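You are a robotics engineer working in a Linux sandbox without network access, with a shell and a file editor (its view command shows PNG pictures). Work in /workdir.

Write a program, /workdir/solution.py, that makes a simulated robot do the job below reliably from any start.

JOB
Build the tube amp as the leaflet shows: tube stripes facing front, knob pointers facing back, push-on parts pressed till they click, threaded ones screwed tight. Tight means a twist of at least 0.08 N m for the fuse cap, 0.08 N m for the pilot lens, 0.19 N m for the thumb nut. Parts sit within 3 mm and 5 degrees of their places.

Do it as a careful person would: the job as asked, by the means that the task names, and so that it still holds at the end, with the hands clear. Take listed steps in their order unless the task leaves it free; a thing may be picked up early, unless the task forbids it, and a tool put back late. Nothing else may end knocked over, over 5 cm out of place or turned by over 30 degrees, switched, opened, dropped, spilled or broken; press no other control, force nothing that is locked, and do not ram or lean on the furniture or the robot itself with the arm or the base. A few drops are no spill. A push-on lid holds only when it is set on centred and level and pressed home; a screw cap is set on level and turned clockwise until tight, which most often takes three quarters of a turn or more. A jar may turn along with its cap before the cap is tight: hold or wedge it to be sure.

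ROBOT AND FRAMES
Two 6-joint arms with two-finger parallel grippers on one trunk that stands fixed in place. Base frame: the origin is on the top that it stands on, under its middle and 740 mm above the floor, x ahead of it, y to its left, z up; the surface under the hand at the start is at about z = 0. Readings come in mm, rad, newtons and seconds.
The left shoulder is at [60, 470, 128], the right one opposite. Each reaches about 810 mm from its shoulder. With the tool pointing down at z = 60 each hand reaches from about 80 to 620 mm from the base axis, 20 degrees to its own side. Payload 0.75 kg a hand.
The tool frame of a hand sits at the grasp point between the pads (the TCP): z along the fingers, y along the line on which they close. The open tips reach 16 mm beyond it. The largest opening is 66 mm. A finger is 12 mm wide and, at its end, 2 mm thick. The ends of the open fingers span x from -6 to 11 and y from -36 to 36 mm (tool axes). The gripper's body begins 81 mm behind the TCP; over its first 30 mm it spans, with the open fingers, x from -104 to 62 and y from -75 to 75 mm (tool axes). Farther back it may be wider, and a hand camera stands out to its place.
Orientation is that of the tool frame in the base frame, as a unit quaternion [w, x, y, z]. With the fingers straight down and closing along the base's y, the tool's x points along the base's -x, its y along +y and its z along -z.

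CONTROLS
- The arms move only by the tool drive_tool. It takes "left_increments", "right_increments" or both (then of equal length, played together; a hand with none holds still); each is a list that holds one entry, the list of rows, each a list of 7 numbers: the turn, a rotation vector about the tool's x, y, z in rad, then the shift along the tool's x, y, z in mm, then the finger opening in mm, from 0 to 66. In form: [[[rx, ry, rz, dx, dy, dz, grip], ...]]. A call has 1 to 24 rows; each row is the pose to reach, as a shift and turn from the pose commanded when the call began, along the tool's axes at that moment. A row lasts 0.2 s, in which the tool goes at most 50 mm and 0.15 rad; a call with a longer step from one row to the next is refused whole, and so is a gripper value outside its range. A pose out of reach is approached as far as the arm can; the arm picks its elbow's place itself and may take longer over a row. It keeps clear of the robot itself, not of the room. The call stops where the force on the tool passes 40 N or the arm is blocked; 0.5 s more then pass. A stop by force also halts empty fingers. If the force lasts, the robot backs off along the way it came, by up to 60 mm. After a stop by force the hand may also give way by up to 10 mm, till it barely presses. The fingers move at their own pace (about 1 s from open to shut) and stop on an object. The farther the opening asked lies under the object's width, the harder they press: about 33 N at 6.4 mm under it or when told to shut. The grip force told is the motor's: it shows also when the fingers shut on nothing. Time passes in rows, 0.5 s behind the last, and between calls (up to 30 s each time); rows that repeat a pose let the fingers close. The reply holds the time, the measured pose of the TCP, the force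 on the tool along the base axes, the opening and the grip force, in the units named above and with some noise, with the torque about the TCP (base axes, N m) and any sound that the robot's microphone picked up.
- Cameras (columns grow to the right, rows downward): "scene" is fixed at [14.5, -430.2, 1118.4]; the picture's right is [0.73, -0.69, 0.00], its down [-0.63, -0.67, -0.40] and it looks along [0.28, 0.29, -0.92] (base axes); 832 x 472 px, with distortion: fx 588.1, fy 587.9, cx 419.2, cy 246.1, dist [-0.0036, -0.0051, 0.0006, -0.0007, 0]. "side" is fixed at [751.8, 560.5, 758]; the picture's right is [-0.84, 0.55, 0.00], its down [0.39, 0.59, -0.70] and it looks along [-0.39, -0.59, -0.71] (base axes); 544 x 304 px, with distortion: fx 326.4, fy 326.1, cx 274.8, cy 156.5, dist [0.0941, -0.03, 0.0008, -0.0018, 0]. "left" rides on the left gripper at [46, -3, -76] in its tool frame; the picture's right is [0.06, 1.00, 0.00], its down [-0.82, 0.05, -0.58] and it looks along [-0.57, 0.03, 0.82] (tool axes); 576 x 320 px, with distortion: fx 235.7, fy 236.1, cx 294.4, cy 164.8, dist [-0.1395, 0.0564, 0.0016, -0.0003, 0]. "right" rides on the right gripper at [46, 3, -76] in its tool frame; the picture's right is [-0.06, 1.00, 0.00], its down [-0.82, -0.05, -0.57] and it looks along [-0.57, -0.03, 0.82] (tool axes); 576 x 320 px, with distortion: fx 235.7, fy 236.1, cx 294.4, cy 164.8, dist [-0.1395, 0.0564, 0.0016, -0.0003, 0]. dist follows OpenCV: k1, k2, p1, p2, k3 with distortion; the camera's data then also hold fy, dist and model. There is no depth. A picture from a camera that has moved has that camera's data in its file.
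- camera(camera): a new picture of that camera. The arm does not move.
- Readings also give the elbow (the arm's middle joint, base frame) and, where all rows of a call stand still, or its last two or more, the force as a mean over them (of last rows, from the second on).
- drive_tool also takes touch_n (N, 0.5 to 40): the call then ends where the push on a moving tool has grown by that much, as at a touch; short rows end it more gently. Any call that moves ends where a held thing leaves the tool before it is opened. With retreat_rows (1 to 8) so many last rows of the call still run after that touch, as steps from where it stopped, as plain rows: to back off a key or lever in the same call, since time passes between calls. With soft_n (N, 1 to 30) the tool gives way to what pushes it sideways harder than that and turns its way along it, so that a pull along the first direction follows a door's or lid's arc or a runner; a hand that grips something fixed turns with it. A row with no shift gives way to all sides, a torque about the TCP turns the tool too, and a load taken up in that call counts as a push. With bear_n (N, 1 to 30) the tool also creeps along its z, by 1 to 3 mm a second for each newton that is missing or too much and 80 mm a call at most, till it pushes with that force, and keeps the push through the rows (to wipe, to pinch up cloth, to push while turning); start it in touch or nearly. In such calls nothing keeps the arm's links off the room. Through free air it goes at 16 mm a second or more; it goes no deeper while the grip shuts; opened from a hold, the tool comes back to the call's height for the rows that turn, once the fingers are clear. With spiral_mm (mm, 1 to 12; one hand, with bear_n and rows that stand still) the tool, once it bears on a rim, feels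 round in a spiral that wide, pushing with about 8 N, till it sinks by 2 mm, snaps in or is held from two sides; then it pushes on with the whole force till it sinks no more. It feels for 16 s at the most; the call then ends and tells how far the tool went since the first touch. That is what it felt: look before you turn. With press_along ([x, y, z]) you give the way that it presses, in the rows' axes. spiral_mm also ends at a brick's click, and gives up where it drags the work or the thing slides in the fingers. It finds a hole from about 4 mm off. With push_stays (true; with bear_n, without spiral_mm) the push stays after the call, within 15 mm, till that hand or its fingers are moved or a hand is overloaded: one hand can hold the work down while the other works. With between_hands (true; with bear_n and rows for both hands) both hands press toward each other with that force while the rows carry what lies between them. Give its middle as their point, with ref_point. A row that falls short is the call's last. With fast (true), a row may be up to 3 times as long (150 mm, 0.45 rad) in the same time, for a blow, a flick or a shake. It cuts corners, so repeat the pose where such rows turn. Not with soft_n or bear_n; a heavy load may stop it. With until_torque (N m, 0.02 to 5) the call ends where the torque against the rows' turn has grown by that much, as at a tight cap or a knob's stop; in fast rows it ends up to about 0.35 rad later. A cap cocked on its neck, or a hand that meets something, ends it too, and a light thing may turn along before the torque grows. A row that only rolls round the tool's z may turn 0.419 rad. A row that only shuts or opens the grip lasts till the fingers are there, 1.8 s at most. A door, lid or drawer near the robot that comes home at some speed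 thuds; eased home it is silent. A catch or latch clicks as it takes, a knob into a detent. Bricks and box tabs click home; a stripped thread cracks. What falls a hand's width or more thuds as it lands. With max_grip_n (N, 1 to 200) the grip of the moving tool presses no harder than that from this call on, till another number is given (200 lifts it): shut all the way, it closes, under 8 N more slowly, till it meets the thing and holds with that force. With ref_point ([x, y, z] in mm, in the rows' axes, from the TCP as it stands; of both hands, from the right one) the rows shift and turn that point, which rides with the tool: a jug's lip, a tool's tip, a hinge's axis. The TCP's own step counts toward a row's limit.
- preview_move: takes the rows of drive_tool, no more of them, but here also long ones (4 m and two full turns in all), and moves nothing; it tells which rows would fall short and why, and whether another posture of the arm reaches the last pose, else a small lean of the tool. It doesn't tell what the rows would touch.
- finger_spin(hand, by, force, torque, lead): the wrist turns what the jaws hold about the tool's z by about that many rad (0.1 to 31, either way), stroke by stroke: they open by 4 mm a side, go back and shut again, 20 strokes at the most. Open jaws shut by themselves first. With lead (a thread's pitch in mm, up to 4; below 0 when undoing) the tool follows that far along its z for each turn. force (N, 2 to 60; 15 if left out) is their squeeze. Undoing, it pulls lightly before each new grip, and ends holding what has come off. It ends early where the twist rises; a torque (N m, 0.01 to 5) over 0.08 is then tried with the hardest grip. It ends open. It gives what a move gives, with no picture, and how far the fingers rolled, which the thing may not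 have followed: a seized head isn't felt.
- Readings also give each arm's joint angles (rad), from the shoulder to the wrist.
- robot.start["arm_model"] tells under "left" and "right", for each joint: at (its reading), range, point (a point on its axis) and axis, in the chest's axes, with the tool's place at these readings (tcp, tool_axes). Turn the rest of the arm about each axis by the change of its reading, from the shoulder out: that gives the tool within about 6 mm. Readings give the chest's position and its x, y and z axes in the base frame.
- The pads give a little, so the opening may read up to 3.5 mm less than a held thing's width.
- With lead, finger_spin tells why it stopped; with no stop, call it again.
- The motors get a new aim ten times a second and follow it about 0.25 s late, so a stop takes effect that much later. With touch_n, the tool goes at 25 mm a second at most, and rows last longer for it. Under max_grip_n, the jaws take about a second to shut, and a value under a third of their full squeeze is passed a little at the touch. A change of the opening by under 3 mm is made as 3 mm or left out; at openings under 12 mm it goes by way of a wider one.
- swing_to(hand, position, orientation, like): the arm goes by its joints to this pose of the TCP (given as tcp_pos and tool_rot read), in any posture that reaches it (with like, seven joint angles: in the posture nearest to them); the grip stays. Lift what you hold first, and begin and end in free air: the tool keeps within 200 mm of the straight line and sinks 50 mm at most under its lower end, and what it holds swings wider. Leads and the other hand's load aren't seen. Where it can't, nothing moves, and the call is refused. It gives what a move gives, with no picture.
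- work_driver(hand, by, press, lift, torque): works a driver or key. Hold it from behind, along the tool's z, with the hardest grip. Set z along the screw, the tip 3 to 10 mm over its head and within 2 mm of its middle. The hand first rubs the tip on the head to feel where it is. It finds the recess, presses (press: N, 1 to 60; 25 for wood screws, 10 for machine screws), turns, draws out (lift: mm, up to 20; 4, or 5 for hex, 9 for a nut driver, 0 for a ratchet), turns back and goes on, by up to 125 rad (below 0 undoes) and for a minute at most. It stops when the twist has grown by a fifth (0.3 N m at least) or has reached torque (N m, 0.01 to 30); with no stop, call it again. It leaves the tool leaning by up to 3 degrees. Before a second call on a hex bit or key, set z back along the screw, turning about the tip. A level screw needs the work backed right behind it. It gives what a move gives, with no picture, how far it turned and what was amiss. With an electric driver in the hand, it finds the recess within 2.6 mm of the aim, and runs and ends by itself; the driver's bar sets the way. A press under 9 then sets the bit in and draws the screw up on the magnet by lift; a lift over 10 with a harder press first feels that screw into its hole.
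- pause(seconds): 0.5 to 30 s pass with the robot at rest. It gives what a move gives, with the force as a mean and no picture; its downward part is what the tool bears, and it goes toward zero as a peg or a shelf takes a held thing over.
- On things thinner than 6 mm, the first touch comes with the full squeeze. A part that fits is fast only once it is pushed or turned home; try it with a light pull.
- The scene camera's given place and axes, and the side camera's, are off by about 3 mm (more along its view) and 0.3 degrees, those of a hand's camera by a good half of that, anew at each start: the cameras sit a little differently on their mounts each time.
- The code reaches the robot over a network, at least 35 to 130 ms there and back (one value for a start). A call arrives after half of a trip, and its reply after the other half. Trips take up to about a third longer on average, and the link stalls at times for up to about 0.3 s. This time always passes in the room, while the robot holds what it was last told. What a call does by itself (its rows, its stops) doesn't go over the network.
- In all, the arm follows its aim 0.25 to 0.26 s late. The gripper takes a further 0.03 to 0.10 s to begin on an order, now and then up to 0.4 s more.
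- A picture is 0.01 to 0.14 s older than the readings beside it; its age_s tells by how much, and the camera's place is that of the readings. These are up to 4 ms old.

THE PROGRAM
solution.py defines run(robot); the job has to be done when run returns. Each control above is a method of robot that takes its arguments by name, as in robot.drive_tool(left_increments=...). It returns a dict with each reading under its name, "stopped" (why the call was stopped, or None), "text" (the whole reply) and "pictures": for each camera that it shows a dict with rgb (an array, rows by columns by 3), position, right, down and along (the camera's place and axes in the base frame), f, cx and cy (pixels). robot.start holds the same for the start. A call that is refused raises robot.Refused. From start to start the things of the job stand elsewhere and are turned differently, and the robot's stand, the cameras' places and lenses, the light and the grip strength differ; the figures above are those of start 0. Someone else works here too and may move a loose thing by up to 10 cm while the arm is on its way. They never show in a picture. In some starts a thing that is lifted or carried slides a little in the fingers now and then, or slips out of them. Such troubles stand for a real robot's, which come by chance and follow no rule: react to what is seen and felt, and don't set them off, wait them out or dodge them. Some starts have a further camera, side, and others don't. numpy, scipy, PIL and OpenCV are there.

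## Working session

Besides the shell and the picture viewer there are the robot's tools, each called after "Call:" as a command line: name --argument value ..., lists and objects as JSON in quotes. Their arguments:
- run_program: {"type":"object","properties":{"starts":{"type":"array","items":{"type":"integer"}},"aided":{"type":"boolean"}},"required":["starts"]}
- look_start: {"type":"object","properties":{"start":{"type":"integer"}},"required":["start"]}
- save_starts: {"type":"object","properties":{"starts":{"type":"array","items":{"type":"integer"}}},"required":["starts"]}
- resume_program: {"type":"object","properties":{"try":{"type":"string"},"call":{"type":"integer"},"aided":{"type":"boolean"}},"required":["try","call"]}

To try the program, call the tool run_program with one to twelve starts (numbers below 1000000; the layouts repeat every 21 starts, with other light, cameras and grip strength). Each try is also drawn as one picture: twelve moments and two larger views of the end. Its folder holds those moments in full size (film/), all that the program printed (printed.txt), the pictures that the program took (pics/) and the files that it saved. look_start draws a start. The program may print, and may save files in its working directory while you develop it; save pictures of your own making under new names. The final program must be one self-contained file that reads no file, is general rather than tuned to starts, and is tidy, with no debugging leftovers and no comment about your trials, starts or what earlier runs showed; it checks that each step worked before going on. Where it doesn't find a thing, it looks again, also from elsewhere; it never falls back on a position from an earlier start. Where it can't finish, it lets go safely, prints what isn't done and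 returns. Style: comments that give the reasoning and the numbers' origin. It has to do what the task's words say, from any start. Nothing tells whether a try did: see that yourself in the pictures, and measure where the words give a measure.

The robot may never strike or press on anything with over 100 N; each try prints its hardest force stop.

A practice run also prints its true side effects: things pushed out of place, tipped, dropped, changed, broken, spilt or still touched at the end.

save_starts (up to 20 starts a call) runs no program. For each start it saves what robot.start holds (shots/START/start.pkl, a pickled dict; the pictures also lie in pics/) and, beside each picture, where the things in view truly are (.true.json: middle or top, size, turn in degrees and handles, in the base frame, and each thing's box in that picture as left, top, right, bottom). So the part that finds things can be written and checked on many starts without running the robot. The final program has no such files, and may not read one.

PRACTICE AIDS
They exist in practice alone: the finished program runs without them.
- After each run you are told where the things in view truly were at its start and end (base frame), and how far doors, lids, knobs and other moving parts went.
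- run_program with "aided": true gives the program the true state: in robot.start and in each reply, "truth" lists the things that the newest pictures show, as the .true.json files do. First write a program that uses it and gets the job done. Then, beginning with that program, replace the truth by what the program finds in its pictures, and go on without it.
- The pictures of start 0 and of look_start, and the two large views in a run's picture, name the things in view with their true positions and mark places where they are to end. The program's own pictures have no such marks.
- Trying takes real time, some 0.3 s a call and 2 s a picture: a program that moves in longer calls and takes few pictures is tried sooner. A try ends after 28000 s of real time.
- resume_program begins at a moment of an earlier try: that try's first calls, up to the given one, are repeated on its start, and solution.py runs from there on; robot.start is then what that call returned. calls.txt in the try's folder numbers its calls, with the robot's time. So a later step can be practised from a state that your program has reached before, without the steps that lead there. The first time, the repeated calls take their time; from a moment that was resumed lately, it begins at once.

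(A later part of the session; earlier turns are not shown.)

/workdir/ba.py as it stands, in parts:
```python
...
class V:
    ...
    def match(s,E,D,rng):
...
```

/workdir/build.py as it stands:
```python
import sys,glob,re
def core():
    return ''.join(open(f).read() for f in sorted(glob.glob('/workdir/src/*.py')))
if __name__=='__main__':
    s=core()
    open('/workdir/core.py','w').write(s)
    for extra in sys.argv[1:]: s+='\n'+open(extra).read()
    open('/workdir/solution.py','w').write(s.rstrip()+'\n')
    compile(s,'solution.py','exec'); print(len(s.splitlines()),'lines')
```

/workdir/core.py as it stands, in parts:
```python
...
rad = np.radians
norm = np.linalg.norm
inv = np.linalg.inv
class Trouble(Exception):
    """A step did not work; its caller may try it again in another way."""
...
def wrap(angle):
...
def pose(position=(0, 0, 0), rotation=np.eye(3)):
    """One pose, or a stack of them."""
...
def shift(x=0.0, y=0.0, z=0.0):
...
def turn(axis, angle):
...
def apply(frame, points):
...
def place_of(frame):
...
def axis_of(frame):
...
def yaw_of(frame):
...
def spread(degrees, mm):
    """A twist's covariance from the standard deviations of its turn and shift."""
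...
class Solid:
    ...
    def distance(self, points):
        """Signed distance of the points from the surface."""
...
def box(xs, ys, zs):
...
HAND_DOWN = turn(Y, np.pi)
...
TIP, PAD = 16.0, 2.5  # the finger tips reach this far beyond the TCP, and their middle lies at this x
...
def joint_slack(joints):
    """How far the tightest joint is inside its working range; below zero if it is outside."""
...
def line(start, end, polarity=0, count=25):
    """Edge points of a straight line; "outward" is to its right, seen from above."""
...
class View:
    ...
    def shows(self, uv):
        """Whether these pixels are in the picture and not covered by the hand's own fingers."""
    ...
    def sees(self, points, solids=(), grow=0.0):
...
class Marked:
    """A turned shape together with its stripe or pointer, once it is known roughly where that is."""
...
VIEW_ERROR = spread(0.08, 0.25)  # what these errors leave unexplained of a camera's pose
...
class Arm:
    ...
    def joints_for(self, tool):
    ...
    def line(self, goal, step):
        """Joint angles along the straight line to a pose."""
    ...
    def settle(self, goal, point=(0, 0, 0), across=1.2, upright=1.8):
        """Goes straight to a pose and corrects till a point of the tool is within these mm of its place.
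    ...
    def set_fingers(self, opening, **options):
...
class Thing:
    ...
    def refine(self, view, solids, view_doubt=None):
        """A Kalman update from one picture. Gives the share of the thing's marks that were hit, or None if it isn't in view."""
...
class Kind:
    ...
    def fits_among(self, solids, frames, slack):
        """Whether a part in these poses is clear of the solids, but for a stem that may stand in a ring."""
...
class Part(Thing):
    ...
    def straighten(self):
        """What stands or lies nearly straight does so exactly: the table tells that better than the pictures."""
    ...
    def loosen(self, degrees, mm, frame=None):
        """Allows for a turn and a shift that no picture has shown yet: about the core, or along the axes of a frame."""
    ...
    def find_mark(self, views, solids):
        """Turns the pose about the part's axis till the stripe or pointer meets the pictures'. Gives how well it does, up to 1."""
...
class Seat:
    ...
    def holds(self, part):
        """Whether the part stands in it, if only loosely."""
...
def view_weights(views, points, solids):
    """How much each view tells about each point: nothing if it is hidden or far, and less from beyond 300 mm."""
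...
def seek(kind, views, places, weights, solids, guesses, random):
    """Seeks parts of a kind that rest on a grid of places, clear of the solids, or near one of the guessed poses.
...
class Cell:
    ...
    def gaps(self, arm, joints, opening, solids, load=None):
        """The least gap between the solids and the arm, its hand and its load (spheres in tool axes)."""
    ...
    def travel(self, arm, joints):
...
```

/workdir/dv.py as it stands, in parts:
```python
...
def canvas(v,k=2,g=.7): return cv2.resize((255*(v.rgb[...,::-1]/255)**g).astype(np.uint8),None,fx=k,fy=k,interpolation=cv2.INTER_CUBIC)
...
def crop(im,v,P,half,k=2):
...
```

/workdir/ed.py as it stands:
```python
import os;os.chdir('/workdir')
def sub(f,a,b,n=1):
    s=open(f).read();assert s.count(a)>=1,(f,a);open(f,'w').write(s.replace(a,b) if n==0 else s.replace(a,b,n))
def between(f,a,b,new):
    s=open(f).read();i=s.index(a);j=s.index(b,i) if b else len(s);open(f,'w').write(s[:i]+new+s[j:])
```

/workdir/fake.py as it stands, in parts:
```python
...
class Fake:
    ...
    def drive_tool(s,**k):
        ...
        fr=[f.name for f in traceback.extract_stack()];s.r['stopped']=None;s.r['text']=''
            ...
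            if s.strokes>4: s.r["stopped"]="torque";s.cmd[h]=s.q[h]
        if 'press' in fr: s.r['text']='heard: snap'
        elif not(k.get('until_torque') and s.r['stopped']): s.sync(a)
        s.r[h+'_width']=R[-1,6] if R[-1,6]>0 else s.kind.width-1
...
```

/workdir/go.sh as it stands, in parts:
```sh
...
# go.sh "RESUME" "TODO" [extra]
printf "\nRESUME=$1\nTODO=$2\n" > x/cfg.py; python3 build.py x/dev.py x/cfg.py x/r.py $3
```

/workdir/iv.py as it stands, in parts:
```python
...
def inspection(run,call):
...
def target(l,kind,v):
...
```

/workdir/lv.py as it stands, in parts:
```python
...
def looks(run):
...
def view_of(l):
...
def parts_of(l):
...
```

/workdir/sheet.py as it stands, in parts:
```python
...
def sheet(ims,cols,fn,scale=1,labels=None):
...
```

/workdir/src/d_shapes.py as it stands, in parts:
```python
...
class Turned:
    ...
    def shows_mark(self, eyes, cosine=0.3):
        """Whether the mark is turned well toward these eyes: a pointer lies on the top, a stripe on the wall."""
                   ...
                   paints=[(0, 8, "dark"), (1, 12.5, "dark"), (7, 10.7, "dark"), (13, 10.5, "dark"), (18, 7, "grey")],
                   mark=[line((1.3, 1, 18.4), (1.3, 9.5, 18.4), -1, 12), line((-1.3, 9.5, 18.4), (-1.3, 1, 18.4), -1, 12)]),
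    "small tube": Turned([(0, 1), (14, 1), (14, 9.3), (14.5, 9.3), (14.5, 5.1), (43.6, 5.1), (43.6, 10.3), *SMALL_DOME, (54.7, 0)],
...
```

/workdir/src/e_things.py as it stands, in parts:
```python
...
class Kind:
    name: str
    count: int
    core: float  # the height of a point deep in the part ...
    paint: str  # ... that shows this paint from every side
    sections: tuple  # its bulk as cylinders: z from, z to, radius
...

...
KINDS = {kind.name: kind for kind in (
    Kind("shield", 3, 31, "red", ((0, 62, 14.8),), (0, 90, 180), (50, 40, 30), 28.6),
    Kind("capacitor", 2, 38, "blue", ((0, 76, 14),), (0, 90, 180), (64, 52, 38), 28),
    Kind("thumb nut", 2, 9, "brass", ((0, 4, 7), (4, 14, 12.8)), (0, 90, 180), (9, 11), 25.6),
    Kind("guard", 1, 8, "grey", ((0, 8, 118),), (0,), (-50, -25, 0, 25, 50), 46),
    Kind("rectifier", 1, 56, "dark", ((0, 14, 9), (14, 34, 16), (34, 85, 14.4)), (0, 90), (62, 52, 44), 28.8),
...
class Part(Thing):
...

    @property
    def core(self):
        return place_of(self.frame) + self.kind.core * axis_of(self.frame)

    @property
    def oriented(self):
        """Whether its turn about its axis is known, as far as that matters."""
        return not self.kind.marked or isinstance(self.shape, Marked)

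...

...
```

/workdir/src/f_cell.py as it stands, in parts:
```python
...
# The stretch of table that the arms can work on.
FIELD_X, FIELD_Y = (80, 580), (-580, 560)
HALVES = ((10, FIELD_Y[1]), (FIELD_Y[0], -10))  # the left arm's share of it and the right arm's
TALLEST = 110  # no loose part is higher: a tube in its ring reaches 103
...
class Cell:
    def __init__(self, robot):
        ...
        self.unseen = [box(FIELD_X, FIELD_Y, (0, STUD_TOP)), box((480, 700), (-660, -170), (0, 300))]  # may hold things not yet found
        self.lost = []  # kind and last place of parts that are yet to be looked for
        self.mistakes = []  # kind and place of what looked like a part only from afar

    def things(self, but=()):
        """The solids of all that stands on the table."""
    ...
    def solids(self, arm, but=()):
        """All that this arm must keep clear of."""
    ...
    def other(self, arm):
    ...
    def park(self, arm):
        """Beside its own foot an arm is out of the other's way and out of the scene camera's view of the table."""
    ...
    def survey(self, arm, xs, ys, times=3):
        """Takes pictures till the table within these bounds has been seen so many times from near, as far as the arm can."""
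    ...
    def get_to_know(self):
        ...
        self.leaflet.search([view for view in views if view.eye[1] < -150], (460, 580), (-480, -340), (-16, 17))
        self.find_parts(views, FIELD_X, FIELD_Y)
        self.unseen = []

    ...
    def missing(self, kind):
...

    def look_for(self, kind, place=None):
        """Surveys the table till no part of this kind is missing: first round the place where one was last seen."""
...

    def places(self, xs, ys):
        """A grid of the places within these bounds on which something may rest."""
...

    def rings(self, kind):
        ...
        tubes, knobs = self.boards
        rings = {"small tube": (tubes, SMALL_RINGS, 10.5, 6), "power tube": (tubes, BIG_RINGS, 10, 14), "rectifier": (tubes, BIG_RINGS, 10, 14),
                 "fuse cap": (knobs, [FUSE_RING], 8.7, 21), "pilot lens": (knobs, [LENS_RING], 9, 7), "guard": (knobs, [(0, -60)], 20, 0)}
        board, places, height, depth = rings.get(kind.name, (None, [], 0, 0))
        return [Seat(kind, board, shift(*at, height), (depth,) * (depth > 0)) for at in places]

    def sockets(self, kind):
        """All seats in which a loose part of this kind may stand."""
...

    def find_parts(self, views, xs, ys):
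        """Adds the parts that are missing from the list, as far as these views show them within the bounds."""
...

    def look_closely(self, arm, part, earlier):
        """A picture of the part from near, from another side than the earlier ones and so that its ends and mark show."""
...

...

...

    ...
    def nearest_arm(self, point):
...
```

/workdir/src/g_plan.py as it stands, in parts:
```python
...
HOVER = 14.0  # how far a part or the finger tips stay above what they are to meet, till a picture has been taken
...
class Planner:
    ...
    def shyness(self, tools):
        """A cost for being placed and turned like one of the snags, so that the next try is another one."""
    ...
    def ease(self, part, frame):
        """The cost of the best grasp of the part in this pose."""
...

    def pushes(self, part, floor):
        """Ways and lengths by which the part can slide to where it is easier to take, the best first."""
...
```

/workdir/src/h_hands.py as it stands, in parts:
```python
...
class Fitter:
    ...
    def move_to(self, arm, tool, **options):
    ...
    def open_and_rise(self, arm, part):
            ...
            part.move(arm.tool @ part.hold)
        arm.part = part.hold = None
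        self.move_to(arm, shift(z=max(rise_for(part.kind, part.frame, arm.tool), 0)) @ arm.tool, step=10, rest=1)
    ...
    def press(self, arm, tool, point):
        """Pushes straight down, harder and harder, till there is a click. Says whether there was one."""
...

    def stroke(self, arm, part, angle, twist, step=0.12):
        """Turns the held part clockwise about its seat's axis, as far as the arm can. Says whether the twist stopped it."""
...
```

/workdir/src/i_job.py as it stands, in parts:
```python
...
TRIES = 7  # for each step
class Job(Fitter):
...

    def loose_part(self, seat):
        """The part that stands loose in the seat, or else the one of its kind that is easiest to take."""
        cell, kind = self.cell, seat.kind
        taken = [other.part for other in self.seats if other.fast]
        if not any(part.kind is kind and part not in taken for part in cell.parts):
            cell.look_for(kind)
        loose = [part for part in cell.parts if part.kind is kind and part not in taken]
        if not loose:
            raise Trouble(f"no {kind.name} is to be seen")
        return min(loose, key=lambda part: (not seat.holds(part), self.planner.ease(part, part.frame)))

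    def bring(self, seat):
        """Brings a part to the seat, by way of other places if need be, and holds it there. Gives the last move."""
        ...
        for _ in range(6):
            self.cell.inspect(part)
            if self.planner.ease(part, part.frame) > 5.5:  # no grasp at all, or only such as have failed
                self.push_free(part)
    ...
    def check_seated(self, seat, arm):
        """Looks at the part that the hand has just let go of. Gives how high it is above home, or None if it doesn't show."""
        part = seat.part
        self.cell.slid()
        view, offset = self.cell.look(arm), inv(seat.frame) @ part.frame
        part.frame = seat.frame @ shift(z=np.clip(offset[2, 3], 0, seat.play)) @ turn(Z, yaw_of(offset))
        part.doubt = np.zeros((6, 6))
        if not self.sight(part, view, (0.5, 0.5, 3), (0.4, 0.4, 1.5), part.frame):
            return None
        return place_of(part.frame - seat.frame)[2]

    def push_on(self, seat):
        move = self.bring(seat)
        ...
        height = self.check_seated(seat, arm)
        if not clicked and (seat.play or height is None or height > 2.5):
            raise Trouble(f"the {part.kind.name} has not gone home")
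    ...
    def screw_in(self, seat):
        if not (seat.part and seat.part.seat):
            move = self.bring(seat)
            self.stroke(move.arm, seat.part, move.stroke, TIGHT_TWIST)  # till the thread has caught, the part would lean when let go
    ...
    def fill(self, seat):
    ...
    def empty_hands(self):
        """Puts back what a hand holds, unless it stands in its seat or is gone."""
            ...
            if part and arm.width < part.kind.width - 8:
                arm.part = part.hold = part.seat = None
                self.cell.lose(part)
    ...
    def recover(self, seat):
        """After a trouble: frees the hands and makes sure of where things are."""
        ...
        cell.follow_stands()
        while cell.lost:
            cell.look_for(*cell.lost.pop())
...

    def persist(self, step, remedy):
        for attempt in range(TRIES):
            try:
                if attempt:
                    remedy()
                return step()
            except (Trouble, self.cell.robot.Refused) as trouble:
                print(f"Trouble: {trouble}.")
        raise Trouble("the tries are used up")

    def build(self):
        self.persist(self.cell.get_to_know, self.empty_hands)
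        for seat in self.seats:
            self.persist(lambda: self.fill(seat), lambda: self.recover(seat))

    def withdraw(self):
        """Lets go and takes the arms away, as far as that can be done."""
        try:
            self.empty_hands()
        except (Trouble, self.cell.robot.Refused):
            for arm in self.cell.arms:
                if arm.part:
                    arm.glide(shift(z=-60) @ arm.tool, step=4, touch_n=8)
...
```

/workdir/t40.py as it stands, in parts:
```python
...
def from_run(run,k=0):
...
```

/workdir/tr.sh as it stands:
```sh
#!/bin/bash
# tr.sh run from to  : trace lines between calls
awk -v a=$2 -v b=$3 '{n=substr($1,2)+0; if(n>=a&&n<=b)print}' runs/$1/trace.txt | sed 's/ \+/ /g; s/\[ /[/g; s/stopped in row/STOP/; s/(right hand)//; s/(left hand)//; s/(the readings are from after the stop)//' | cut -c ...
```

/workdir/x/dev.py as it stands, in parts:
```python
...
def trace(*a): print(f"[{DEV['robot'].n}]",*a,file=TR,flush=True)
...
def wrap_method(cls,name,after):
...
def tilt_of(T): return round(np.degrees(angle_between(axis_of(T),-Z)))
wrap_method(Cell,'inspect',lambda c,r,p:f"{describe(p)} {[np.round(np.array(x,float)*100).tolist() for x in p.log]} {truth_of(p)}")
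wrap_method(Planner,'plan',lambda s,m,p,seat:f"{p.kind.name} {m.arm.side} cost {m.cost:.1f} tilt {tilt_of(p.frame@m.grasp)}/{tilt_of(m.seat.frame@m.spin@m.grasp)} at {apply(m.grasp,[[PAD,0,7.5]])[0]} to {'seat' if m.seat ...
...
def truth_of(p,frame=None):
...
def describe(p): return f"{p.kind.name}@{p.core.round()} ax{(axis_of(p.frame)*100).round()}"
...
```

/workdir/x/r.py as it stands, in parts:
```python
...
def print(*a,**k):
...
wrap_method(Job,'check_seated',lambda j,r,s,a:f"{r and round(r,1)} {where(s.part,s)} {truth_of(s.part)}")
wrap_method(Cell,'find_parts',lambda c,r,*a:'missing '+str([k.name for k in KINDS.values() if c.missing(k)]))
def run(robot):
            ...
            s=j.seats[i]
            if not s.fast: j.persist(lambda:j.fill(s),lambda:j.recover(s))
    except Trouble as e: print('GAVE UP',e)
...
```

View /workdir/v/a.png

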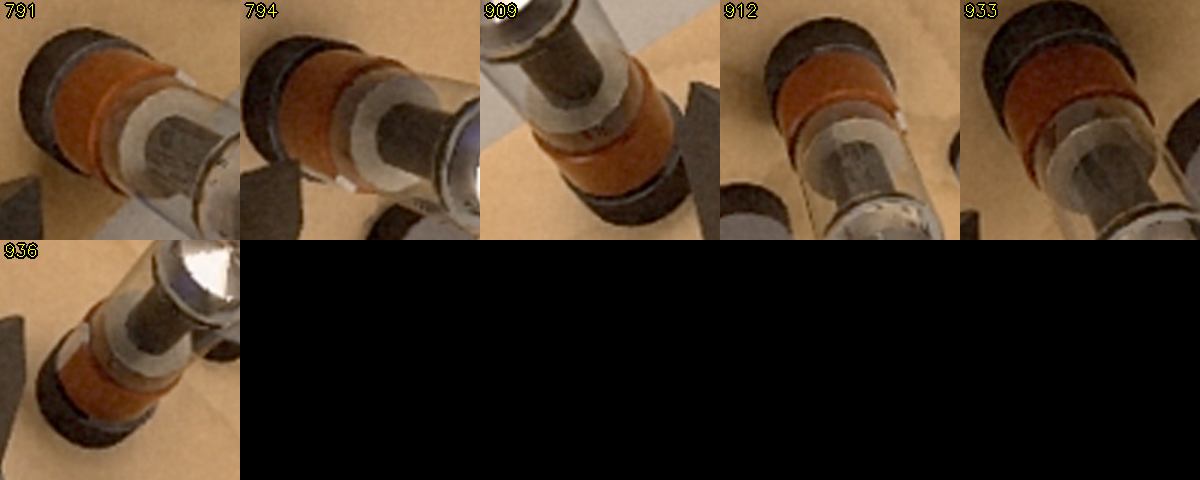

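```bash
cd /workdir && cat > /tmp/e.py <<'EOF'
from ed import *
f='src/f_cell.py'
between(f,'    def inspect(self, part):',None,'''    def examine(self, part, views):
        """Finds the part's pose in close views. Gives how like the part it looks, by how much that beats every
        quite different pose, what share of its edges is hit, and how clearly its mark shows."""
        kind, others = part.kind, self.things([part])
        places = self.places(*(part.core[:2, None] + [-8, 8]))
        obstacles = [solid for solid in self.obstacles([part]) if kind.fits_among([solid], part.frame, 4)]  # all but what it is set on
        found = seek(kind, views, places, view_weights(views, places + 15 * Z, others), obstacles, [part.frame], self.random)
        score, frame = found[0]
        rival = max([other for other, way in found if axis_of(way) @ axis_of(frame) < 0.5], default=0)
        part.frame, part.doubt, part.shape = frame, spread(4, 2), kind.shape
        share = np.median([part.refine(view, others) or 0 for view in views])
        mark = part.find_mark(views, others) if kind.marked else 1
        if kind.marked and part.oriented:
            for view in views:
                part.refine(view, others)
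        return score, score - rival, share, mark

    def inspect(self, part):
        """Takes close pictures till the part's pose is beyond doubt. Says whether it is there, and else drops it from the list."""
        arm = self.nearest_arm(part.core)
        self.park(self.other(arm))
        views = [self.look_closely(arm, part, [])]
        while len(views) < 5:
            views.append(self.look_closely(arm, part, views))
            score, lead, share, mark = self.examine(part, views)
            if score > 0.45 and (lead > 0.05 and mark > 0.55 or len(views) > 3 and part.oriented) or len(views) > 2 and score < 0.3:
                break
        if score < 0.42:
            self.mistakes.append((part.kind, part.core))
            self.unseen += part.solids() if score > 0.25 else []  # something may be there all the same
            self.lose(part)
            return False
        part.straighten()
        return True

    def lose(self, part):
        self.parts.remove(part)
        self.last_seen[part.kind], part.seat = part.core, None
''')
EOF
python3 /tmp/e.py && python3 build.py && cat > t45.py <<'EOF'
# replays the judgement of every inspection of the runs
from iv import *
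from t40 import from_run
import re
def inspections(run):
    for l in open(f'runs/{run}/trace.txt'):
        m=re.match(r'\[(\d+)\] INSPECT (TROUBLE the )?(.{5})',l)
        if m: yield int(m.group(1)),bool(m.group(2)),m.group(3)
if __name__=='__main__':
  for run in sys.argv[2:]:
    out=[]
    for call,bad,name in inspections(run):
        if not(bad or sys.argv[1]=='all' or name in('fuse ','pilot')): continue
        ls=inspection(run,call)
        c=from_run(run,ls[0]['call']);V=[view_of(l) for l in ls];t=target(ls[0],name.strip(),V[0]);p=min(c.parts,key=lambda p:norm(p.core-t.core)+50*(p.kind is not t.kind))
        r=c.examine(p,V);out.append(f"{'X' if bad else ''}{name[:3]}{call}v{len(V)}:"+','.join(str(int(100*x)) for x in r[:3]))
    print(run[9:],*out,flush=True)
EOF
(python3 t45.py bad 032_start{2,4,9,1} & python3 t45.py bad 032_start{15,16,3,6}; wait)
```

```text
2054 lines
15 fus131v2:54,17,86 fus156v2:58,23,83 pil240v2:68,16,76 Xshi560v3:78,8,90
2 Xfus135v3:29,29,34 Xfus158v3:30,7,23 Xfus188v1:29,0,23 Xfus222v3:28,1,31 Xfus254v3:27,4,31 Xfus286v3:32,9,60 Xfus320v3:27,1,37
16 fus131v2:52,12,77 fus141v2:48,11,73 fus155v3:47,10,92 fus219v2:53,14,81 fus285v2:56,15,85 fus311v2:58,25,85 fus330v2:58,20,84 fus363v3:44,44,80 pil455v2:71,16,85 Xshi774v3:76,6,93
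4 Xfus139v3:34,34,46 Xfus166v4:32,32,43 Xfus195v5:26,1,0 Xfus216v3:33,4,50 Xfus242v5:36,36,36 Xfus264v3:26,6,33 Xfus290v5:32,32,44
3 fus140v2:50,16,82 fus158v4:22,3,53 fus180v2:53,11,71 pil287v2:57,20,78
6 fus131v2:50,19,88 fus153v2:46,46,85 pil242v2:44,2,57 pil273v1:57,9,78
9 fus135v4:45,45,87 fus162v2:60,24,87 Xpil254v3:25,3,52 Xpil271v3:25,4,55 Xpil292v3:26,3,50 Xpil309v3:24,0,57 Xpil325v3:22,4,41 Xpil343v3:27,1,59 Xpil359v3:22,3,58
1 fus128v2:49,9,70 fus156v2:59,24,86 pil282v2:66,66,83 Xkno357v3:7,0,23 Xrec833v3:37,37,63
```

```bash
cd /workdir && cat > /tmp/e.py <<'EOF'
from ed import *
f='src/f_cell.py'
sub(f,'(80, 580), (-580, 560)','(80, 580), (-580, 505)')
sub(f,'''Gives how like the part it looks, by how much that beats every
        quite different pose, what share of its edges is hit, and how clearly its mark shows."""''','''Gives its likeness plus the share of its edges that are hit, by how much
        it beats every quite different pose, and how clearly its mark shows."""''')
sub(f,'return score, score - rival, share, mark','return score + share, score - rival, mark')
sub(f,'''            score, lead, share, mark = self.examine(part, views)
            if score > 0.45 and (lead > 0.05 and mark > 0.55 or len(views) > 3 and part.oriented) or len(views) > 2 and score < 0.3:
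                break
        if score < 0.42:
            self.mistakes.append((part.kind, part.core))
            self.unseen += part.solids() if score > 0.25 else []  # something may be there all the same
''','''            score, lead, mark = self.examine(part, views)
            if score > 1.1 and (lead > 0.05 and mark > 0.55 or len(views) > 3 and part.oriented) or len(views) > 2 and score < 0.8:
                break
        if score < 0.96:  # parts reach 1.0 to 1.7, rings, shadows and glints 0.9 at the most
            self.mistakes.append((part.kind, part.core))
            self.unseen += part.solids() if score > 0.85 else []  # something may be there all the same
''')
sub(f,"        self.lost = []  # kind and last place of parts that are yet to be looked for\n","        self.last_seen = {}  # by kind, where a missing part last was\n")
between(f,'    def look_for(self, kind, place=None):','    def places(self','''    def look_for(self, kind):
        """Surveys the table till no part of this kind is missing: first round the place where one was last seen."""
        areas, place = [(FIELD_X, FIELD_Y)], self.last_seen.pop(kind, None)
        if place is not None:  # it may have been moved by 100 mm, or have rolled
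            areas.insert(0, (np.clip(place[0] + [-130, 130], *FIELD_X), np.clip(place[1] + [-130, 130], *FIELD_Y)))
        for xs, ys in areas:
            views, known = [], self.unseen
            self.unseen = known + [box(xs, ys, (0, TALLEST))]
            try:
                for arm, half in zip(self.arms, HALVES):
                    if np.ptp(np.clip(ys, *half)) > 10:
                        self.park(self.other(arm))
                        views += self.survey(arm, xs, np.clip(ys, *half))
            finally:
                self.unseen = known
            for _ in range(2 if xs is not FIELD_X else 4):
                for part in self.find_parts([kind], views, xs, ys):
                    self.inspect(part)
                if not self.missing(kind):
                    return

''')
between(f,'    def find_parts(self','    def look_closely','''    def find_parts(self, kinds, views, xs, ys):
        """Adds the parts of these kinds that are missing from the list, as far as the views show them within the bounds. Gives them."""
        for stand in (*self.boards, self.leaflet):
            for view in views:
                if norm(view.eye - place_of(stand.frame)) < 450:
                    stand.refine(view, self.things([stand]))
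        places, known = self.places(xs, ys), len(self.parts)
        weights = view_weights(views, places + 15 * Z, self.things())

        def plausibility(kind, frame):
            """Parts are laid out on their board, and what has proved a mistake is tried again only for want of anything better."""
            core = apply(frame, [kind.core * Z])[0]
            astray = self.boards[kind.board].solids()[0].distance(core) > 130
            return 0.75 ** astray * 0.6 ** sum(kind is mistaken and norm(place - core) < 15 for mistaken, place in self.mistakes)

        for kind in filter(self.missing, kinds):
            homes = [seat.frame for seat in self.sockets(kind) if seat.part or seat not in self.seats]
            found = seek(kind, views, places, weights, self.obstacles(), homes, self.random)
            for score, frame in sorted(((score * plausibility(kind, frame), frame) for score, frame in found), key=lambda find: -find[0]):
                others = [solid for part in self.parts if not part.seat for solid in part.solids()]
                if self.missing(kind) and score > 0.25 and kind.fits_among(others, frame, 5):
                    self.parts.append(Part(kind, frame))
        return self.parts[known:]

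''')
sub(f,'self.find_parts(views, FIELD_X, FIELD_Y)','self.find_parts(KINDS.values(), views, FIELD_X, FIELD_Y)')
sub(f,'(depth,) * (depth > 0)) for at in places]','(depth,) * (depth > 0), 2) for at in places]')
t='src/e_things.py'
sub(t,'''    count: int
''','''    count: int
    board: int  # on which of the two it is laid out
''')
import re
s=open(t).read()
for name,b in(("shield",0),("capacitor",0),("thumb nut",1),("guard",1),("rectifier",0),("power tube",0),("small tube",0),("knob",1),("pilot lens",1),("fuse cap",1)):
    s,n=re.subn(r'(    Kind\("%s", \d), '%name,r'\1, %d, '%b,s);assert n==1
open(t,'w').write(s)
EOF
python3 /tmp/e.py; grep -n "def seek" -A3 src/e_things.py | head -5; ./tr.sh 032_start3 900 1202 170 | grep -E "STOP|PRESS|SEAT|STROKE|CHECK" | tail -42
```

```text
261:def seek(kind, views, places, weights, solids, guesses, random):
262-    """Seeks parts of a kind that rest on a grid of places, clear of the solids, or near one of the guessed poses.
263-    The weights are those of view_weights for the places. Gives scores and poses, the best first."""
264-    to_origin = shift(z=-kind.core)
[979] PLAN_STROKE right cost 0.4 tilt 0 stroke 5.4
[991] STROKE False rel[-1.1 1. 1.5] tilt0.3 yaw129
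[993] PLAN_STROKE right cost 0.4 tilt 0 stroke 5.4
[1004] STROKE False rel[-1. 0.6 0.5] tilt0.3 yaw180
[1006] PLAN_STROKE right cost 0.4 tilt 0 stroke 5.1
[1016] STROKE False rel[-0.9 1.1 -0.4] tilt0.4 yaw-110
[1018] PLAN_STROKE right cost 0.5 tilt 0 stroke 5.6
[1029] STROKE False rel[-0.9 0.7 -0.7] tilt0.2 yaw-70
[1031] PLAN_STROKE right cost 0.4 tilt 0 stroke 5.4
[1042] STROKE False rel[-1.5 0.2 -0.9] tilt0.2 yaw-20
[1044] PLAN_STROKE right cost 0.5 tilt 0 stroke 5.2
[1052] r screw_in>stroke 20 {'until_torque': 0.11} t2154 p[-101.8 0.1 189.9] w25.2 F[-2.6 -3.2 0.7] Tz0.13/-0.10 STOP 3 : the torque grew by the amount asked
[1052] STROKE True rel[-1.4 0.6 0. ] tilt0.5 yaw-35
[1053] r screw_in>stroke 18 {'until_torque': 0.21} t2156 p[-101.9 -0.2 190. ] w25.2 F[5.5 6. 7.5] Tz0.09/-0.11 STOP 5 : the torque grew by the amount asked
[1053] STROKE True rel[-1.3 0.6 0.1] tilt0.3 yaw-42
[1056] CHECK_SEATED 0.1 rel[-0.4 -0. 0.1] tilt0.1 yaw-41 
[1056] SEAT 18 thumb nut
[1079] STROKE False rel[-0.2 0. 4.2] tilt0.2 yaw41
[1081] PLAN_STROKE right cost 0.6 tilt 15 stroke 4.4
[1093] STROKE False rel[1.3 0.2 3.4] tilt0.5 yaw151
[1095] PLAN_STROKE right cost 0.6 tilt 15 stroke 4.4
[1105] STROKE False rel[1.4 -0.3 2.5] tilt0.4 yaw-99
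[1107] PLAN_STROKE right cost 0.6 tilt 15 stroke 4.4
[1120] STROKE False rel[0.9 0.3 1.3] tilt0.1 yaw11
[1122] PLAN_STROKE right cost 0.7 tilt 15 stroke 4.4
[1132] STROKE False rel[1. 0.4 0.4] tilt0.3 yaw121
[1134] PLAN_STROKE right cost 0.7 tilt 0 stroke 3.1
[1143] STROKE False rel[0.6 1.2 -0.1] tilt0.3 yaw-59
[1145] PLAN_STROKE right cost 0.7 tilt 0 stroke 3.1
[1154] STROKE False rel[0.5 2. -1.3] tilt0.3 yaw122
[1156] PLAN_STROKE right cost 0.7 tilt 0 stroke 3.1
[1165] STROKE False rel[0.6 1.5 -0.9] tilt0.3 yaw-57
[1167] PLAN_STROKE right cost 0.7 tilt 0 stroke 3.1
[1176] STROKE False rel[0.9 1. -0.3] tilt1.1 yaw123
[1178] PLAN_STROKE right cost 0.7 tilt 0 stroke 3.1
[1187] STROKE False rel[0.8 1.2 -0.7] tilt0.5 yaw-56
[1189] PLAN_STROKE right cost 0.7 tilt 0 stroke 3.1
[1196] r screw_in>stroke 20 {'until_torque': 0.11} t2462 p[101.7 -1.3 187.1] w25.2 F[-0.9 0.2 -2.9] Tz0.15/-0.16 STOP 12 : the torque grew by the amount asked
[1196] STROKE True rel[-0. -0. -0.8] tilt0.2 yaw-132
[1197] r screw_in>stroke 18 {'until_torque': 0.21} t2464 p[101.5 -1.1 187.1] w25.2 F[-1.1 -1.7 -2.9] Tz0.17/-0.16 STOP 4 : the torque grew by the amount asked
[1197] STROKE True rel[-0.1 0. -0.8] tilt0.3 yaw-138
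[1200] CHECK_SEATED -0.3 rel[0.5 -0.2 -0.3] tilt0.1 yaw-137 
```

```bash
cd /workdir && cat > /tmp/e.py <<'EOF'
from ed import *
g='src/g_plan.py'
sub(g,'''    def pushes(self, part, floor):''','''    def plan_press(self, part, opening):
        """The pose in which the finger tips best stand on top of a seated part. Gives arm, pose and the point of touch."""
        cell, leans = self.cell, rad(np.arange(-60, 61, 10))
        points = np.array([(PAD - 6 * np.sign(lean), 0, TIP) for lean in leans])  # a leaning tip stands on its lower edge
        tools = (part.seat.frame @ shift(z=part.kind.height) @ turn(Z, rad(np.arange(0, 360, 15)))[:, None]
                 @ turn(Y, leans) @ HAND_DOWN @ pose(-points))
        options = []
        for arm in cell.arms:
            joints = arm.joints_for(shift(z=[0, 2 * HOVER])[:, None, None] @ tools)
            slack = joint_slack(joints).min(0)
            for at in zip(*np.nonzero(slack > 0)):
                gap = cell.gaps(arm, joints[0][at], opening, cell.furniture + cell.things([part]))
                cost = 2 * leans[at[1]] ** 2 + max(1 - gap / 8, 0) ** 2 + max(1 - slack[at] / 0.3, 0) ** 2 + self.shyness(tools[at])
                options += [(cost, arm, tools[at], points[at[1]])] * bool(gap > 1)
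        if not options:
            raise Trouble(f"no arm can press on the {part.kind.name}")
        return min(options, key=lambda option: option[0])[1:]

    def pushes(self, part, floor):''')
h='src/h_hands.py'
sub(h,'''    def stroke(self, arm, part''','''    def press_on_top(self, part):
        """Presses with the finger tips, which bear more than a grip on a smooth part does. Gives the arm and whether it clicked."""
        opening = part.kind.width - 12  # the tips then straddle a dome and the hole in a shield
        arm, tool, point = self.planner.plan_press(part, opening)
        self.cell.park(self.cell.other(arm))
        arm.opening = opening
        self.cell.travel(arm, arm.joints_for(shift(z=2 * HOVER) @ tool))
        self.move_to(arm, shift(z=6) @ tool, step=6, rest=1)
        arm.settle(shift(z=6) @ tool, point)
        self.move_to(arm, tool, step=2)
        clicked = self.press(arm, tool, point)
        self.move_to(arm, shift(z=HOVER) @ arm.tool, step=6)
        arm.set_fingers(part.kind.opening)
        return arm, clicked

    def stroke(self, arm, part''')
j='src/i_job.py'
between(j,'    def loose_part','    def bring','''    def loose_part(self, seat):
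        """The part that stands loose in the seat, or else the one of its kind that is easiest to take."""
        taken = [other.part for other in self.seats if other.fast]
        loose = [part for part in self.cell.parts if part.kind is seat.kind and part not in taken]
        if not loose:
            raise Trouble(f"no {seat.kind.name} is to be seen")
        return min(loose, key=lambda part: (not seat.holds(part), self.planner.ease(part, part.frame)))

''')
sub(j,'''            self.cell.inspect(part)
            if self.planner''','''            if not self.cell.inspect(part):
                raise Trouble(f"the {part.kind.name} is not where it seemed to be")
            if self.planner''')
sub(j,'''        if not clicked and (seat.play''','''        if seat.play and not clicked and height is not None:
            arm, clicked = self.press_on_top(part)
            height = self.check_seated(seat, arm)
        if not clicked and (seat.play''')
sub(j,'''                arm.part = part.hold = part.seat = None''','''                arm.part = part.hold = None''')
between(j,'        while cell.lost:','    def persist','''        part = seat.part
        if part and part.seat:
            part.seat = None
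            if cell.inspect(part) and seat.torque and seat.holds(part) and axis_of(part.frame)[2] > np.cos(rad(8)):
                part.seat = seat  # its thread has caught
        for kind in KINDS.values():
            if cell.missing(kind) and (kind is seat.kind or kind in cell.last_seen):
                cell.look_for(kind)

''')
s=open('x/dev.py').read()
s=s.replace('''lambda c,r,p:f"{describe(p)} {[np.round(np.array(x,float)*100).tolist() for x in p.log]} {truth_of(p)}")''','''lambda c,r,p:f"{'' if r else 'TROUBLE the '}{describe(p)} {truth_of(p)}")
wrap_method(Cell,'examine',lambda c,r,p,v:f"{p.kind.name} v{len(v)} {[round(100*x) for x in r]}")''')
s+='''wrap_method(Planner,'plan_press',lambda s,r,p,o:f"{r[0].side} tilt {tilt_of(r[1])}")
'''
open('x/dev.py','w').write(s)
sub('x/r.py',"'missing '+str([k.name for k in KINDS.values() if c.missing(k)])","'missing '+str([k.name for k in KINDS.values() if c.missing(k)])+' '+' '.join(describe(p) for p in r if len(r)<4 or p.kind.count==1)")
EOF
python3 /tmp/e.py && python3 build.py && python3 lv.py 032_start3 35 522 530 532 542 490 497 499 512
```

```text
2097 lines
```

View /workdir/v/a.png

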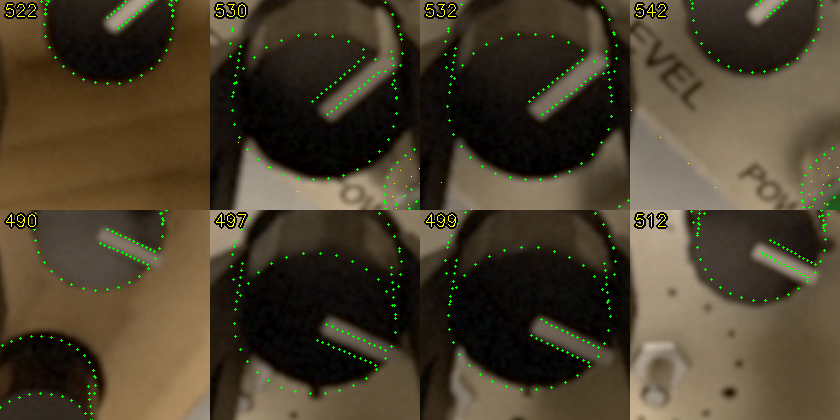

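```bash
cd /workdir && cat > t46.py <<'EOF'
from iv import *
TN={'amp knob':'knob','power tube':'power tube','rectifier tube':'rectifier'}
def samples(runs,names):
    S=[]
    for run in runs:
        tc=None
        for k,l in looks(run).items():
            T=l['truth'] or [];tc=([t for t in T if t['name']=='amp chassis'] or [tc])[0]
            if not any(x in l['tag'] for x in('check_hold','check_seated','grip')) or tc is None: continue
            g=l['stands'][0][0]@inv(shift(*tc['centre'][:2])@turn(Z,rad(tc['yaw']))@shift(0,1))
            P=parts_of(l);p=min(P,key=lambda p:norm(p.core-place_of(l['tool'])+[0,0,25*(p.hold is None)]))
            if p.kind.name not in names or not p.oriented or axis_of(p.frame)[2]<.98: continue
            mid=apply(inv(g)@p.frame,[[0,0,p.kind.height/2]])[0];ts=[t for t in T if TN.get(t['name'])==p.kind.name and norm(mid-t['centre'])<6]
            if ts: S.append((run,k,l['tag'].split('>')[-1] if 0 else ('held' if p.hold is not None else 'seat' if 'seated' in l['tag'] else 'over'),view_of(l),p,rad(ts[0]['yaw'])+yaw_of(g)))
    return S
def test(S,mark,tag):
    E={}
    for run,k,how,v,p,yaw in S:
        if mark is not None: p.kind.shape.mark=np.vstack(mark)
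        q=Part(p.kind,p.frame);q.shape=Marked(p.kind.shape);q.doubt=np.zeros((6,6));q.loosen((.7,.7,4),.7)
        s=q.refine(v,[],VIEW_ERROR)
        if s and s>.5: E.setdefault(how,[]).append((np.degrees(wrap(yaw-yaw_of(q.frame))),int(run.split('start')[1])))
        else: E.setdefault('fail',[]).append((0,0))
    print(tag,*[f"{h}: n{len(e)} m{np.mean(e,0)[0]:.1f} sd{np.std(e,0)[0]:.2f} mx{np.abs(e).max(0)[0]:.1f}" for h,e in sorted(E.items())])
if __name__=='__main__':
  R=[f'032_start{n}' for n in(1,3,6,15,16)]+['031_start15']
  S=samples(R,['knob'])
  for w,y0,y1,z,n in((1.3,1,9.5,18.4,12),(1.3,1,9.5,18.4,60),(1.1,1,9.5,18.4,60),(1.1,1.5,10,18.4,60),(1.1,1.5,10,18.4,150),(1.1,1.5,10,18.8,60),(1.1,1.5,9,18.0,60)):
    test(S,[line((w,y0,z),(w,y1,z),-1,n),line((-w,y1,z),(-w,y0,z),-1,n)],(w,y0,y1,z,n))
  S=samples(R,['power tube','rectifier'])
  for w,r,n in((3.1,16.1,10),(3.1,16.1,30),(3.1,16.8,30),(2.8,17.3,30)):
    test(S,[line((w,-r,17),(w,-r,32),-1,n),line((-w,-r,32),(-w,-r,17),-1,n)],(w,r,n))
EOF
python3 t46.py
```

```text
(1.3, 1, 9.5, 18.4, 12) held: n35 m-0.0 sd1.49 mx2.7 over: n17 m0.0 sd0.94 mx1.9 seat: n16 m0.1 sd1.23 mx2.3
(1.3, 1, 9.5, 18.4, 60) held: n35 m-0.1 sd0.73 mx1.4 over: n17 m0.0 sd0.61 mx1.1 seat: n16 m-0.1 sd0.66 mx1.3
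(1.1, 1, 9.5, 18.4, 60) held: n35 m0.1 sd1.17 mx3.9 over: n17 m0.2 sd0.82 mx1.8 seat: n16 m0.1 sd1.33 mx2.7
(1.1, 1.5, 10, 18.4, 60) held: n35 m0.1 sd1.12 mx3.3 over: n17 m0.2 sd0.80 mx1.7 seat: n16 m0.1 sd1.05 mx2.3
(1.1, 1.5, 10, 18.4, 150) held: n35 m-0.2 sd0.73 mx1.9 over: n17 m0.1 sd0.62 mx1.3 seat: n16 m-0.0 sd0.52 mx1.3
(1.1, 1.5, 10, 18.8, 60) held: n35 m-0.0 sd0.71 mx2.1 over: n17 m0.0 sd0.61 mx1.4 seat: n16 m-0.0 sd0.70 mx1.9
(1.1, 1.5, 9, 18.0, 60) held: n35 m0.2 sd1.47 mx4.3 over: n17 m0.1 sd1.48 mx2.9 seat: n16 m0.2 sd2.20 mx4.3
(3.1, 16.1, 10) fail: n1 m0.0 sd0.00 mx0.0 held: n19 m-4.5 sd10.76 mx36.4 over: n10 m-4.7 sd13.76 mx45.8 seat: n9 m-5.1 sd12.46 mx40.2
(3.1, 16.1, 30) fail: n1 m0.0 sd0.00 mx0.0 held: n19 m-4.5 sd10.72 mx36.2 over: n10 m-4.8 sd13.75 mx45.8 seat: n9 m-5.3 sd12.45 mx40.3
(3.1, 16.8, 30) fail: n1 m0.0 sd0.00 mx0.0 held: n19 m-5.3 sd10.38 mx35.8 over: n10 m-4.6 sd13.82 mx45.8 seat: n9 m-5.4 sd12.31 mx40.0
(2.8, 17.3, 30) fail: n1 m0.0 sd0.00 mx0.0 held: n19 m-6.0 sd9.90 mx34.5 over: n10 m-4.7 sd13.77 mx45.8 seat: n9 m-5.9 sd12.81 mx41.7
```

```bash
cd /workdir && cat > t47.py <<'EOF'
from t46 import *
R=[f'032_start{n}' for n in(1,3,6,15,16)]+['031_start15']
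S=samples(R,['knob'])
for w,y0,y1,z,n in((1.2,1.5,10,18.8,100),(1.2,1.5,10,19.2,100),(1.3,1.5,10,18.7,100),(1.2,1.5,10,18.8,30)):
    test(S,[line((w,y0,z),(w,y1,z),-1,n),line((-w,y1,z),(-w,y0,z),-1,n)],(w,y0,y1,z,n))
S=[s for s in samples(R+['027_start0','028_start0','029_start0'],['power tube','rectifier']) if abs(wrap(s[5]-yaw_of(s[4].frame)))<.3]
for w,r,n in((3.1,16.1,10),(3.1,16.1,30),(3.1,16.5,10),(3.1,15.7,10),(2.8,16.1,10),(3.4,16.1,10)):
    test(S,[line((w,-r,17),(w,-r,32),-1,n),line((-w,-r,32),(-w,-r,17),-1,n)],(w,r,n))
EOF
python3 t47.py
```

```text
(1.2, 1.5, 10, 18.8, 100) held: n35 m-0.1 sd0.52 mx1.4 over: n17 m0.0 sd0.50 mx1.0 seat: n16 m-0.0 sd0.52 mx1.0
(1.2, 1.5, 10, 19.2, 100) held: n35 m-0.2 sd0.53 mx1.5 over: n17 m0.0 sd0.59 mx1.1 seat: n16 m-0.1 sd0.65 mx1.2
(1.3, 1.5, 10, 18.7, 100) held: n35 m-0.2 sd0.54 mx1.5 over: n17 m0.0 sd0.42 mx0.8 seat: n16 m-0.1 sd0.45 mx0.7
(1.2, 1.5, 10, 18.8, 30) held: n35 m-0.1 sd0.66 mx1.2 over: n17 m0.0 sd0.62 mx1.4 seat: n16 m0.0 sd0.74 mx1.8
(3.1, 16.1, 10) fail: n1 m0.0 sd0.00 mx0.0 held: n21 m-0.6 sd1.09 mx3.3 over: n11 m-0.2 sd1.44 mx3.2 seat: n8 m-0.7 sd1.15 mx3.4
(3.1, 16.1, 30) fail: n1 m0.0 sd0.00 mx0.0 held: n21 m-0.6 sd1.09 mx3.3 over: n11 m-0.2 sd1.47 mx3.2 seat: n8 m-0.9 sd1.21 mx3.4
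(3.1, 16.5, 10) fail: n1 m0.0 sd0.00 mx0.0 held: n21 m-0.5 sd2.49 mx9.2 over: n11 m-0.3 sd1.56 mx3.2 seat: n8 m-1.3 sd1.60 mx4.2
(3.1, 15.7, 10) fail: n1 m0.0 sd0.00 mx0.0 held: n21 m-0.2 sd1.25 mx3.3 over: n11 m-0.2 sd1.46 mx3.2 seat: n8 m-0.9 sd1.19 mx3.4
(2.8, 16.1, 10) fail: n1 m0.0 sd0.00 mx0.0 held: n21 m-0.8 sd1.40 mx3.3 over: n11 m-0.1 sd1.43 mx3.2 seat: n8 m-1.0 sd1.22 mx3.4
(3.4, 16.1, 10) fail: n1 m0.0 sd0.00 mx0.0 held: n21 m-0.4 sd1.12 mx3.3 over: n11 m-0.3 sd1.53 mx3.2 seat: n8 m-1.0 sd1.15 mx3.4
```

```bash
cd /workdir && cat > /tmp/e.py <<'EOF'
from ed import *
sub('src/d_shapes.py','''                   mark=[line((1.3, 1, 18.4), (1.3, 9.5, 18.4), -1, 12), line((-1.3, 9.5, 18.4), (-1.3, 1, 18.4), -1, 12)]),''','''                   # So many points, because the pointer's edges are far clearer than the black outline.
                   mark=[line((1.3, 1.5, 18.7), (1.3, 10, 18.7), -1, 100), line((-1.3, 10, 18.7), (-1.3, 1.5, 18.7), -1, 100)]),''')
EOF
python3 /tmp/e.py; python3 build.py; cat > t48.py <<'EOF'
from t46 import *
def stripes(runs):
    S=[]
    for run in runs:
        tc=None
        for k,l in looks(run).items():
            T=l['truth'] or [];tc=([t for t in T if t['name']=='amp chassis'] or [tc])[0]
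            if tc is None or not l['parts']: continue
            g=l['stands'][0][0]@inv(shift(*tc['centre'][:2])@turn(Z,rad(tc['yaw']))@shift(0,1));v=None
            for p in parts_of(l):
                if p.kind.name not in('power tube','rectifier') or axis_of(p.frame)[2]<.98 or norm(p.core-place_of(l['frame']))>200: continue
                mid=apply(inv(g)@p.frame,[[0,0,p.kind.height/2]])[0];ts=[t for t in T if TN.get(t['name'])==p.kind.name and norm(mid-t['centre'])<6]
                if not ts: continue
                p.frame=p.frame@turn(Z,rad(ts[0]['yaw'])+yaw_of(g)-yaw_of(p.frame));v=v or view_of(l);e=apply(inv(p.frame),[v.eye])[0]
                others=[s for q in parts_of(l) if norm(q.core-p.core)>1 for s in q.solids()]
                if p.kind.shape.shows_mark(e,.25) and v.sees(apply(p.frame,p.kind.shape.mark[:,:3]),others).all(): S.append((run,k,np.degrees(np.arctan2(e[0],-e[1]-16)),v,p))
    return S
def test(S,mark,tag):
    E=[]
    for run,k,az,v,p in S:
        p.kind.shape.mark=np.vstack(mark(az))
        q=Part(p.kind,p.frame);q.shape=Marked(p.kind.shape);q.doubt=np.zeros((6,6));q.loosen((.5,.5,4),.8)
        s=q.refine(v,[],VIEW_ERROR)
        if s and s>.5: E.append((az,np.degrees(yaw_of(inv(p.frame)@q.frame))))
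    E=np.array(E);print(tag,f'all {E[:,1].std():.2f} |',*[f"{a}: n{m.sum()} {E[m,1].mean():.1f}±{E[m,1].std():.1f}" for a in(-75,-50,-25,0,25,50) for m in[(E[:,0]>=a)&(E[:,0]<a+25)] if m.any()])
if __name__=='__main__':
    S=stripes([f'032_start{n}' for n in(1,3,6)]+['027_start0','028_start0'])
    S.sort(key=lambda s:s[2]);ims=[];tags=[]
    for run,k,az,v,p in S[::len(S)//10+1]:
        im=canvas(v,5);mark(im,v,apply(p.frame,p.kind.shape.mark[:,:3]),(0,255,0),5,r=1);ims.append(crop(im,v,apply(p.frame,[[0,-16,25]])[0],24,5));tags.append(f'{az:.0f}')
    sheet(ims,5,'v/a.png',1,tags)
    test(S,lambda az:[line((3.1,-16.1,17),(3.1,-16.1,32),-1,10),line((-3.1,-16.1,32),(-3.1,-16.1,17),-1,10)],'now')
EOF
python3 t48.py
```

```text
2098 lines
now all 1.13 | -75: n2 -1.6±0.4 -50: n7 0.8±1.3 -25: n21 0.3±1.1 0: n12 0.7±1.5 25: n22 0.6±0.7 50: n16 0.7±0.9
```

View /workdir/v/a.png

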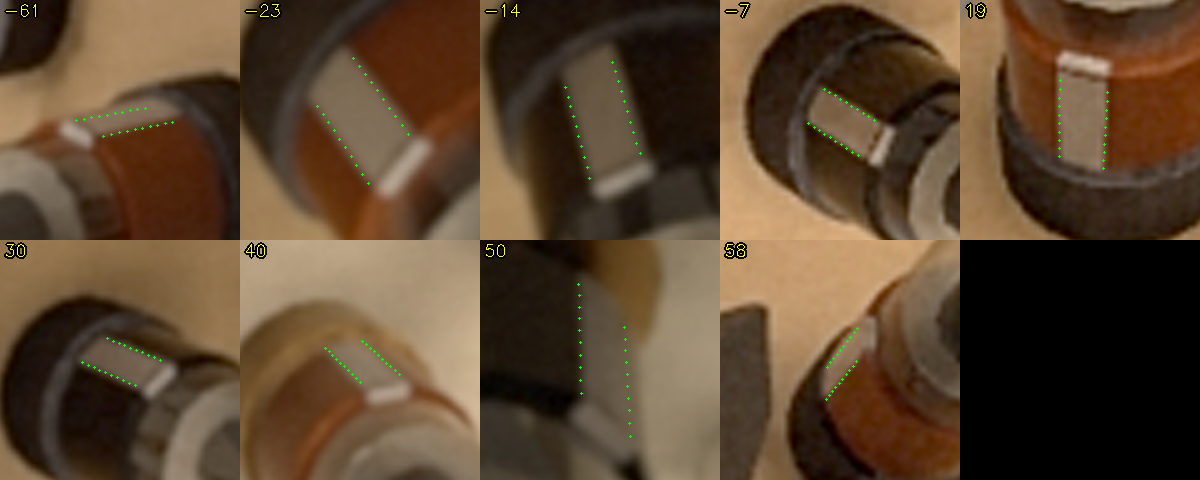

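```bash
cd /workdir && cat > /tmp/e.py <<'EOF'
from ed import *
sub('src/f_cell.py','mark > 0.55','mark > 0.65')
j='src/i_job.py'
sub(j,'''        taken = [other.part for other in self.seats if other.fast]
        loose = [part for part in self.cell.parts if part.kind is seat.kind and part not in taken]
''','''        loose = [part for part in self.cell.parts if part.kind is seat.kind and part.seat in (None, seat)]
''')
between(j,'    def persist','    def withdraw','''    def persist(self, step, remedy):
        """Tries a step, with the remedy before each further try. Says whether it worked."""
        for attempt in range(TRIES):
            try:
                if attempt:
                    remedy()
                step()
                return True
            except (Trouble, self.cell.robot.Refused) as trouble:
                print(f"Trouble: {trouble}.")
        return False

    def build(self):
        if not self.persist(self.cell.get_to_know, self.empty_hands):
            raise Trouble("the things are not found")
        for seat in self.seats:
            # A part that is in its seat, though not proved fast, doesn't stand in the way of the next steps.
            if not self.persist(lambda: self.fill(seat), lambda: self.recover(seat)) and not (seat.part and seat.part.seat):
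                raise Trouble(f"the {seat.kind.name} can't be fitted")
            self.empty_hands()

''')
sub(j,'''        if part and part.seat:
            part.seat = None''','''        if part and part.seat is seat:
            part.seat = None''')
sub(j,'''        if not (seat.part and seat.part.seat):
            move''','''        if not seat.filled:
            move''')
sub(j,'and not (seat.part and seat.part.seat):','and not seat.filled:')
sub(j,'''        if part and part.seat is seat:''','''        if seat.filled:''')
sub('src/e_things.py','''    @property
    def frame(self):
        return self.spot''','''    @property
    def filled(self):
        return self.part is not None and self.part.seat is self

    @property
    def frame(self):
        return self.spot''')
sub('x/r.py',"if not s.fast: j.persist(lambda:j.fill(s),lambda:j.recover(s))","if not s.fast and not j.persist(lambda:j.fill(s),lambda:j.recover(s)) and not s.filled: raise Trouble('seat %d'%i)\n            j.empty_hands()")
sub('fake.py',"if 'press' in fr: s.r","if 'press_on_top' in fr and 'press' in fr: s.r")
sub('fake.py',"        elif not(k.get","        elif 'press' in fr: pass\n        elif not(k.get")
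EOF
python3 /tmp/e.py; python3 build.py && (timeout 550 python3 fake.py 5 10 & timeout 550 python3 fake.py 8 11; wait) && ./go.sh None None
```

```text
2107 lines
5
   58s calls 637 rows 4945 pics 145
8
   62s calls 639 rows 5097 pics 144
   0:the fingers find no room at the fuse cap [screw_in>bring>push_free>plan_push]
10
   58s calls 636 rows 5077 pics 142
   0:the fingers find no room at the fuse cap [screw_in>bring>push_free>plan_push]
2251 lines
Traceback (most recent call last):
  File "/workdir/fake.py", line 44, in <module>
    j,r=fake(n);t=time.process_time();out=[]
        ~~~~^^^
  File "/workdir/fake.py", line 32, in fake
    c=t34.load23(n,k=0) if n in(0,5,8,10) else t34.load22(n);r=Fake(n,c);j=Job(r);r.job=j;e=j.cell;e.unseen=[];e.parts=c.parts
                                               ~~~~~~~~~~^^^
  File "/workdir/t34.py", line 14, in load22
    c,views,T,d=sv.load(n);fn=f'runs/022_start{n}/parts.pkl'
                ~~~~~~~^^^
  File "/workdir/sv.py", line 4, in load
    d=pickle.load(open(f'runs/{run}_start{n}/survey.pkl','rb'))
                  ~~~~^^^^^^^^^^^^^^^^^^^^^^^^^^^^^^^^^^^^^^^^
FileNotFoundError: [Errno 2] No such file or directory: 'runs/022_start11/survey.pkl'
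```

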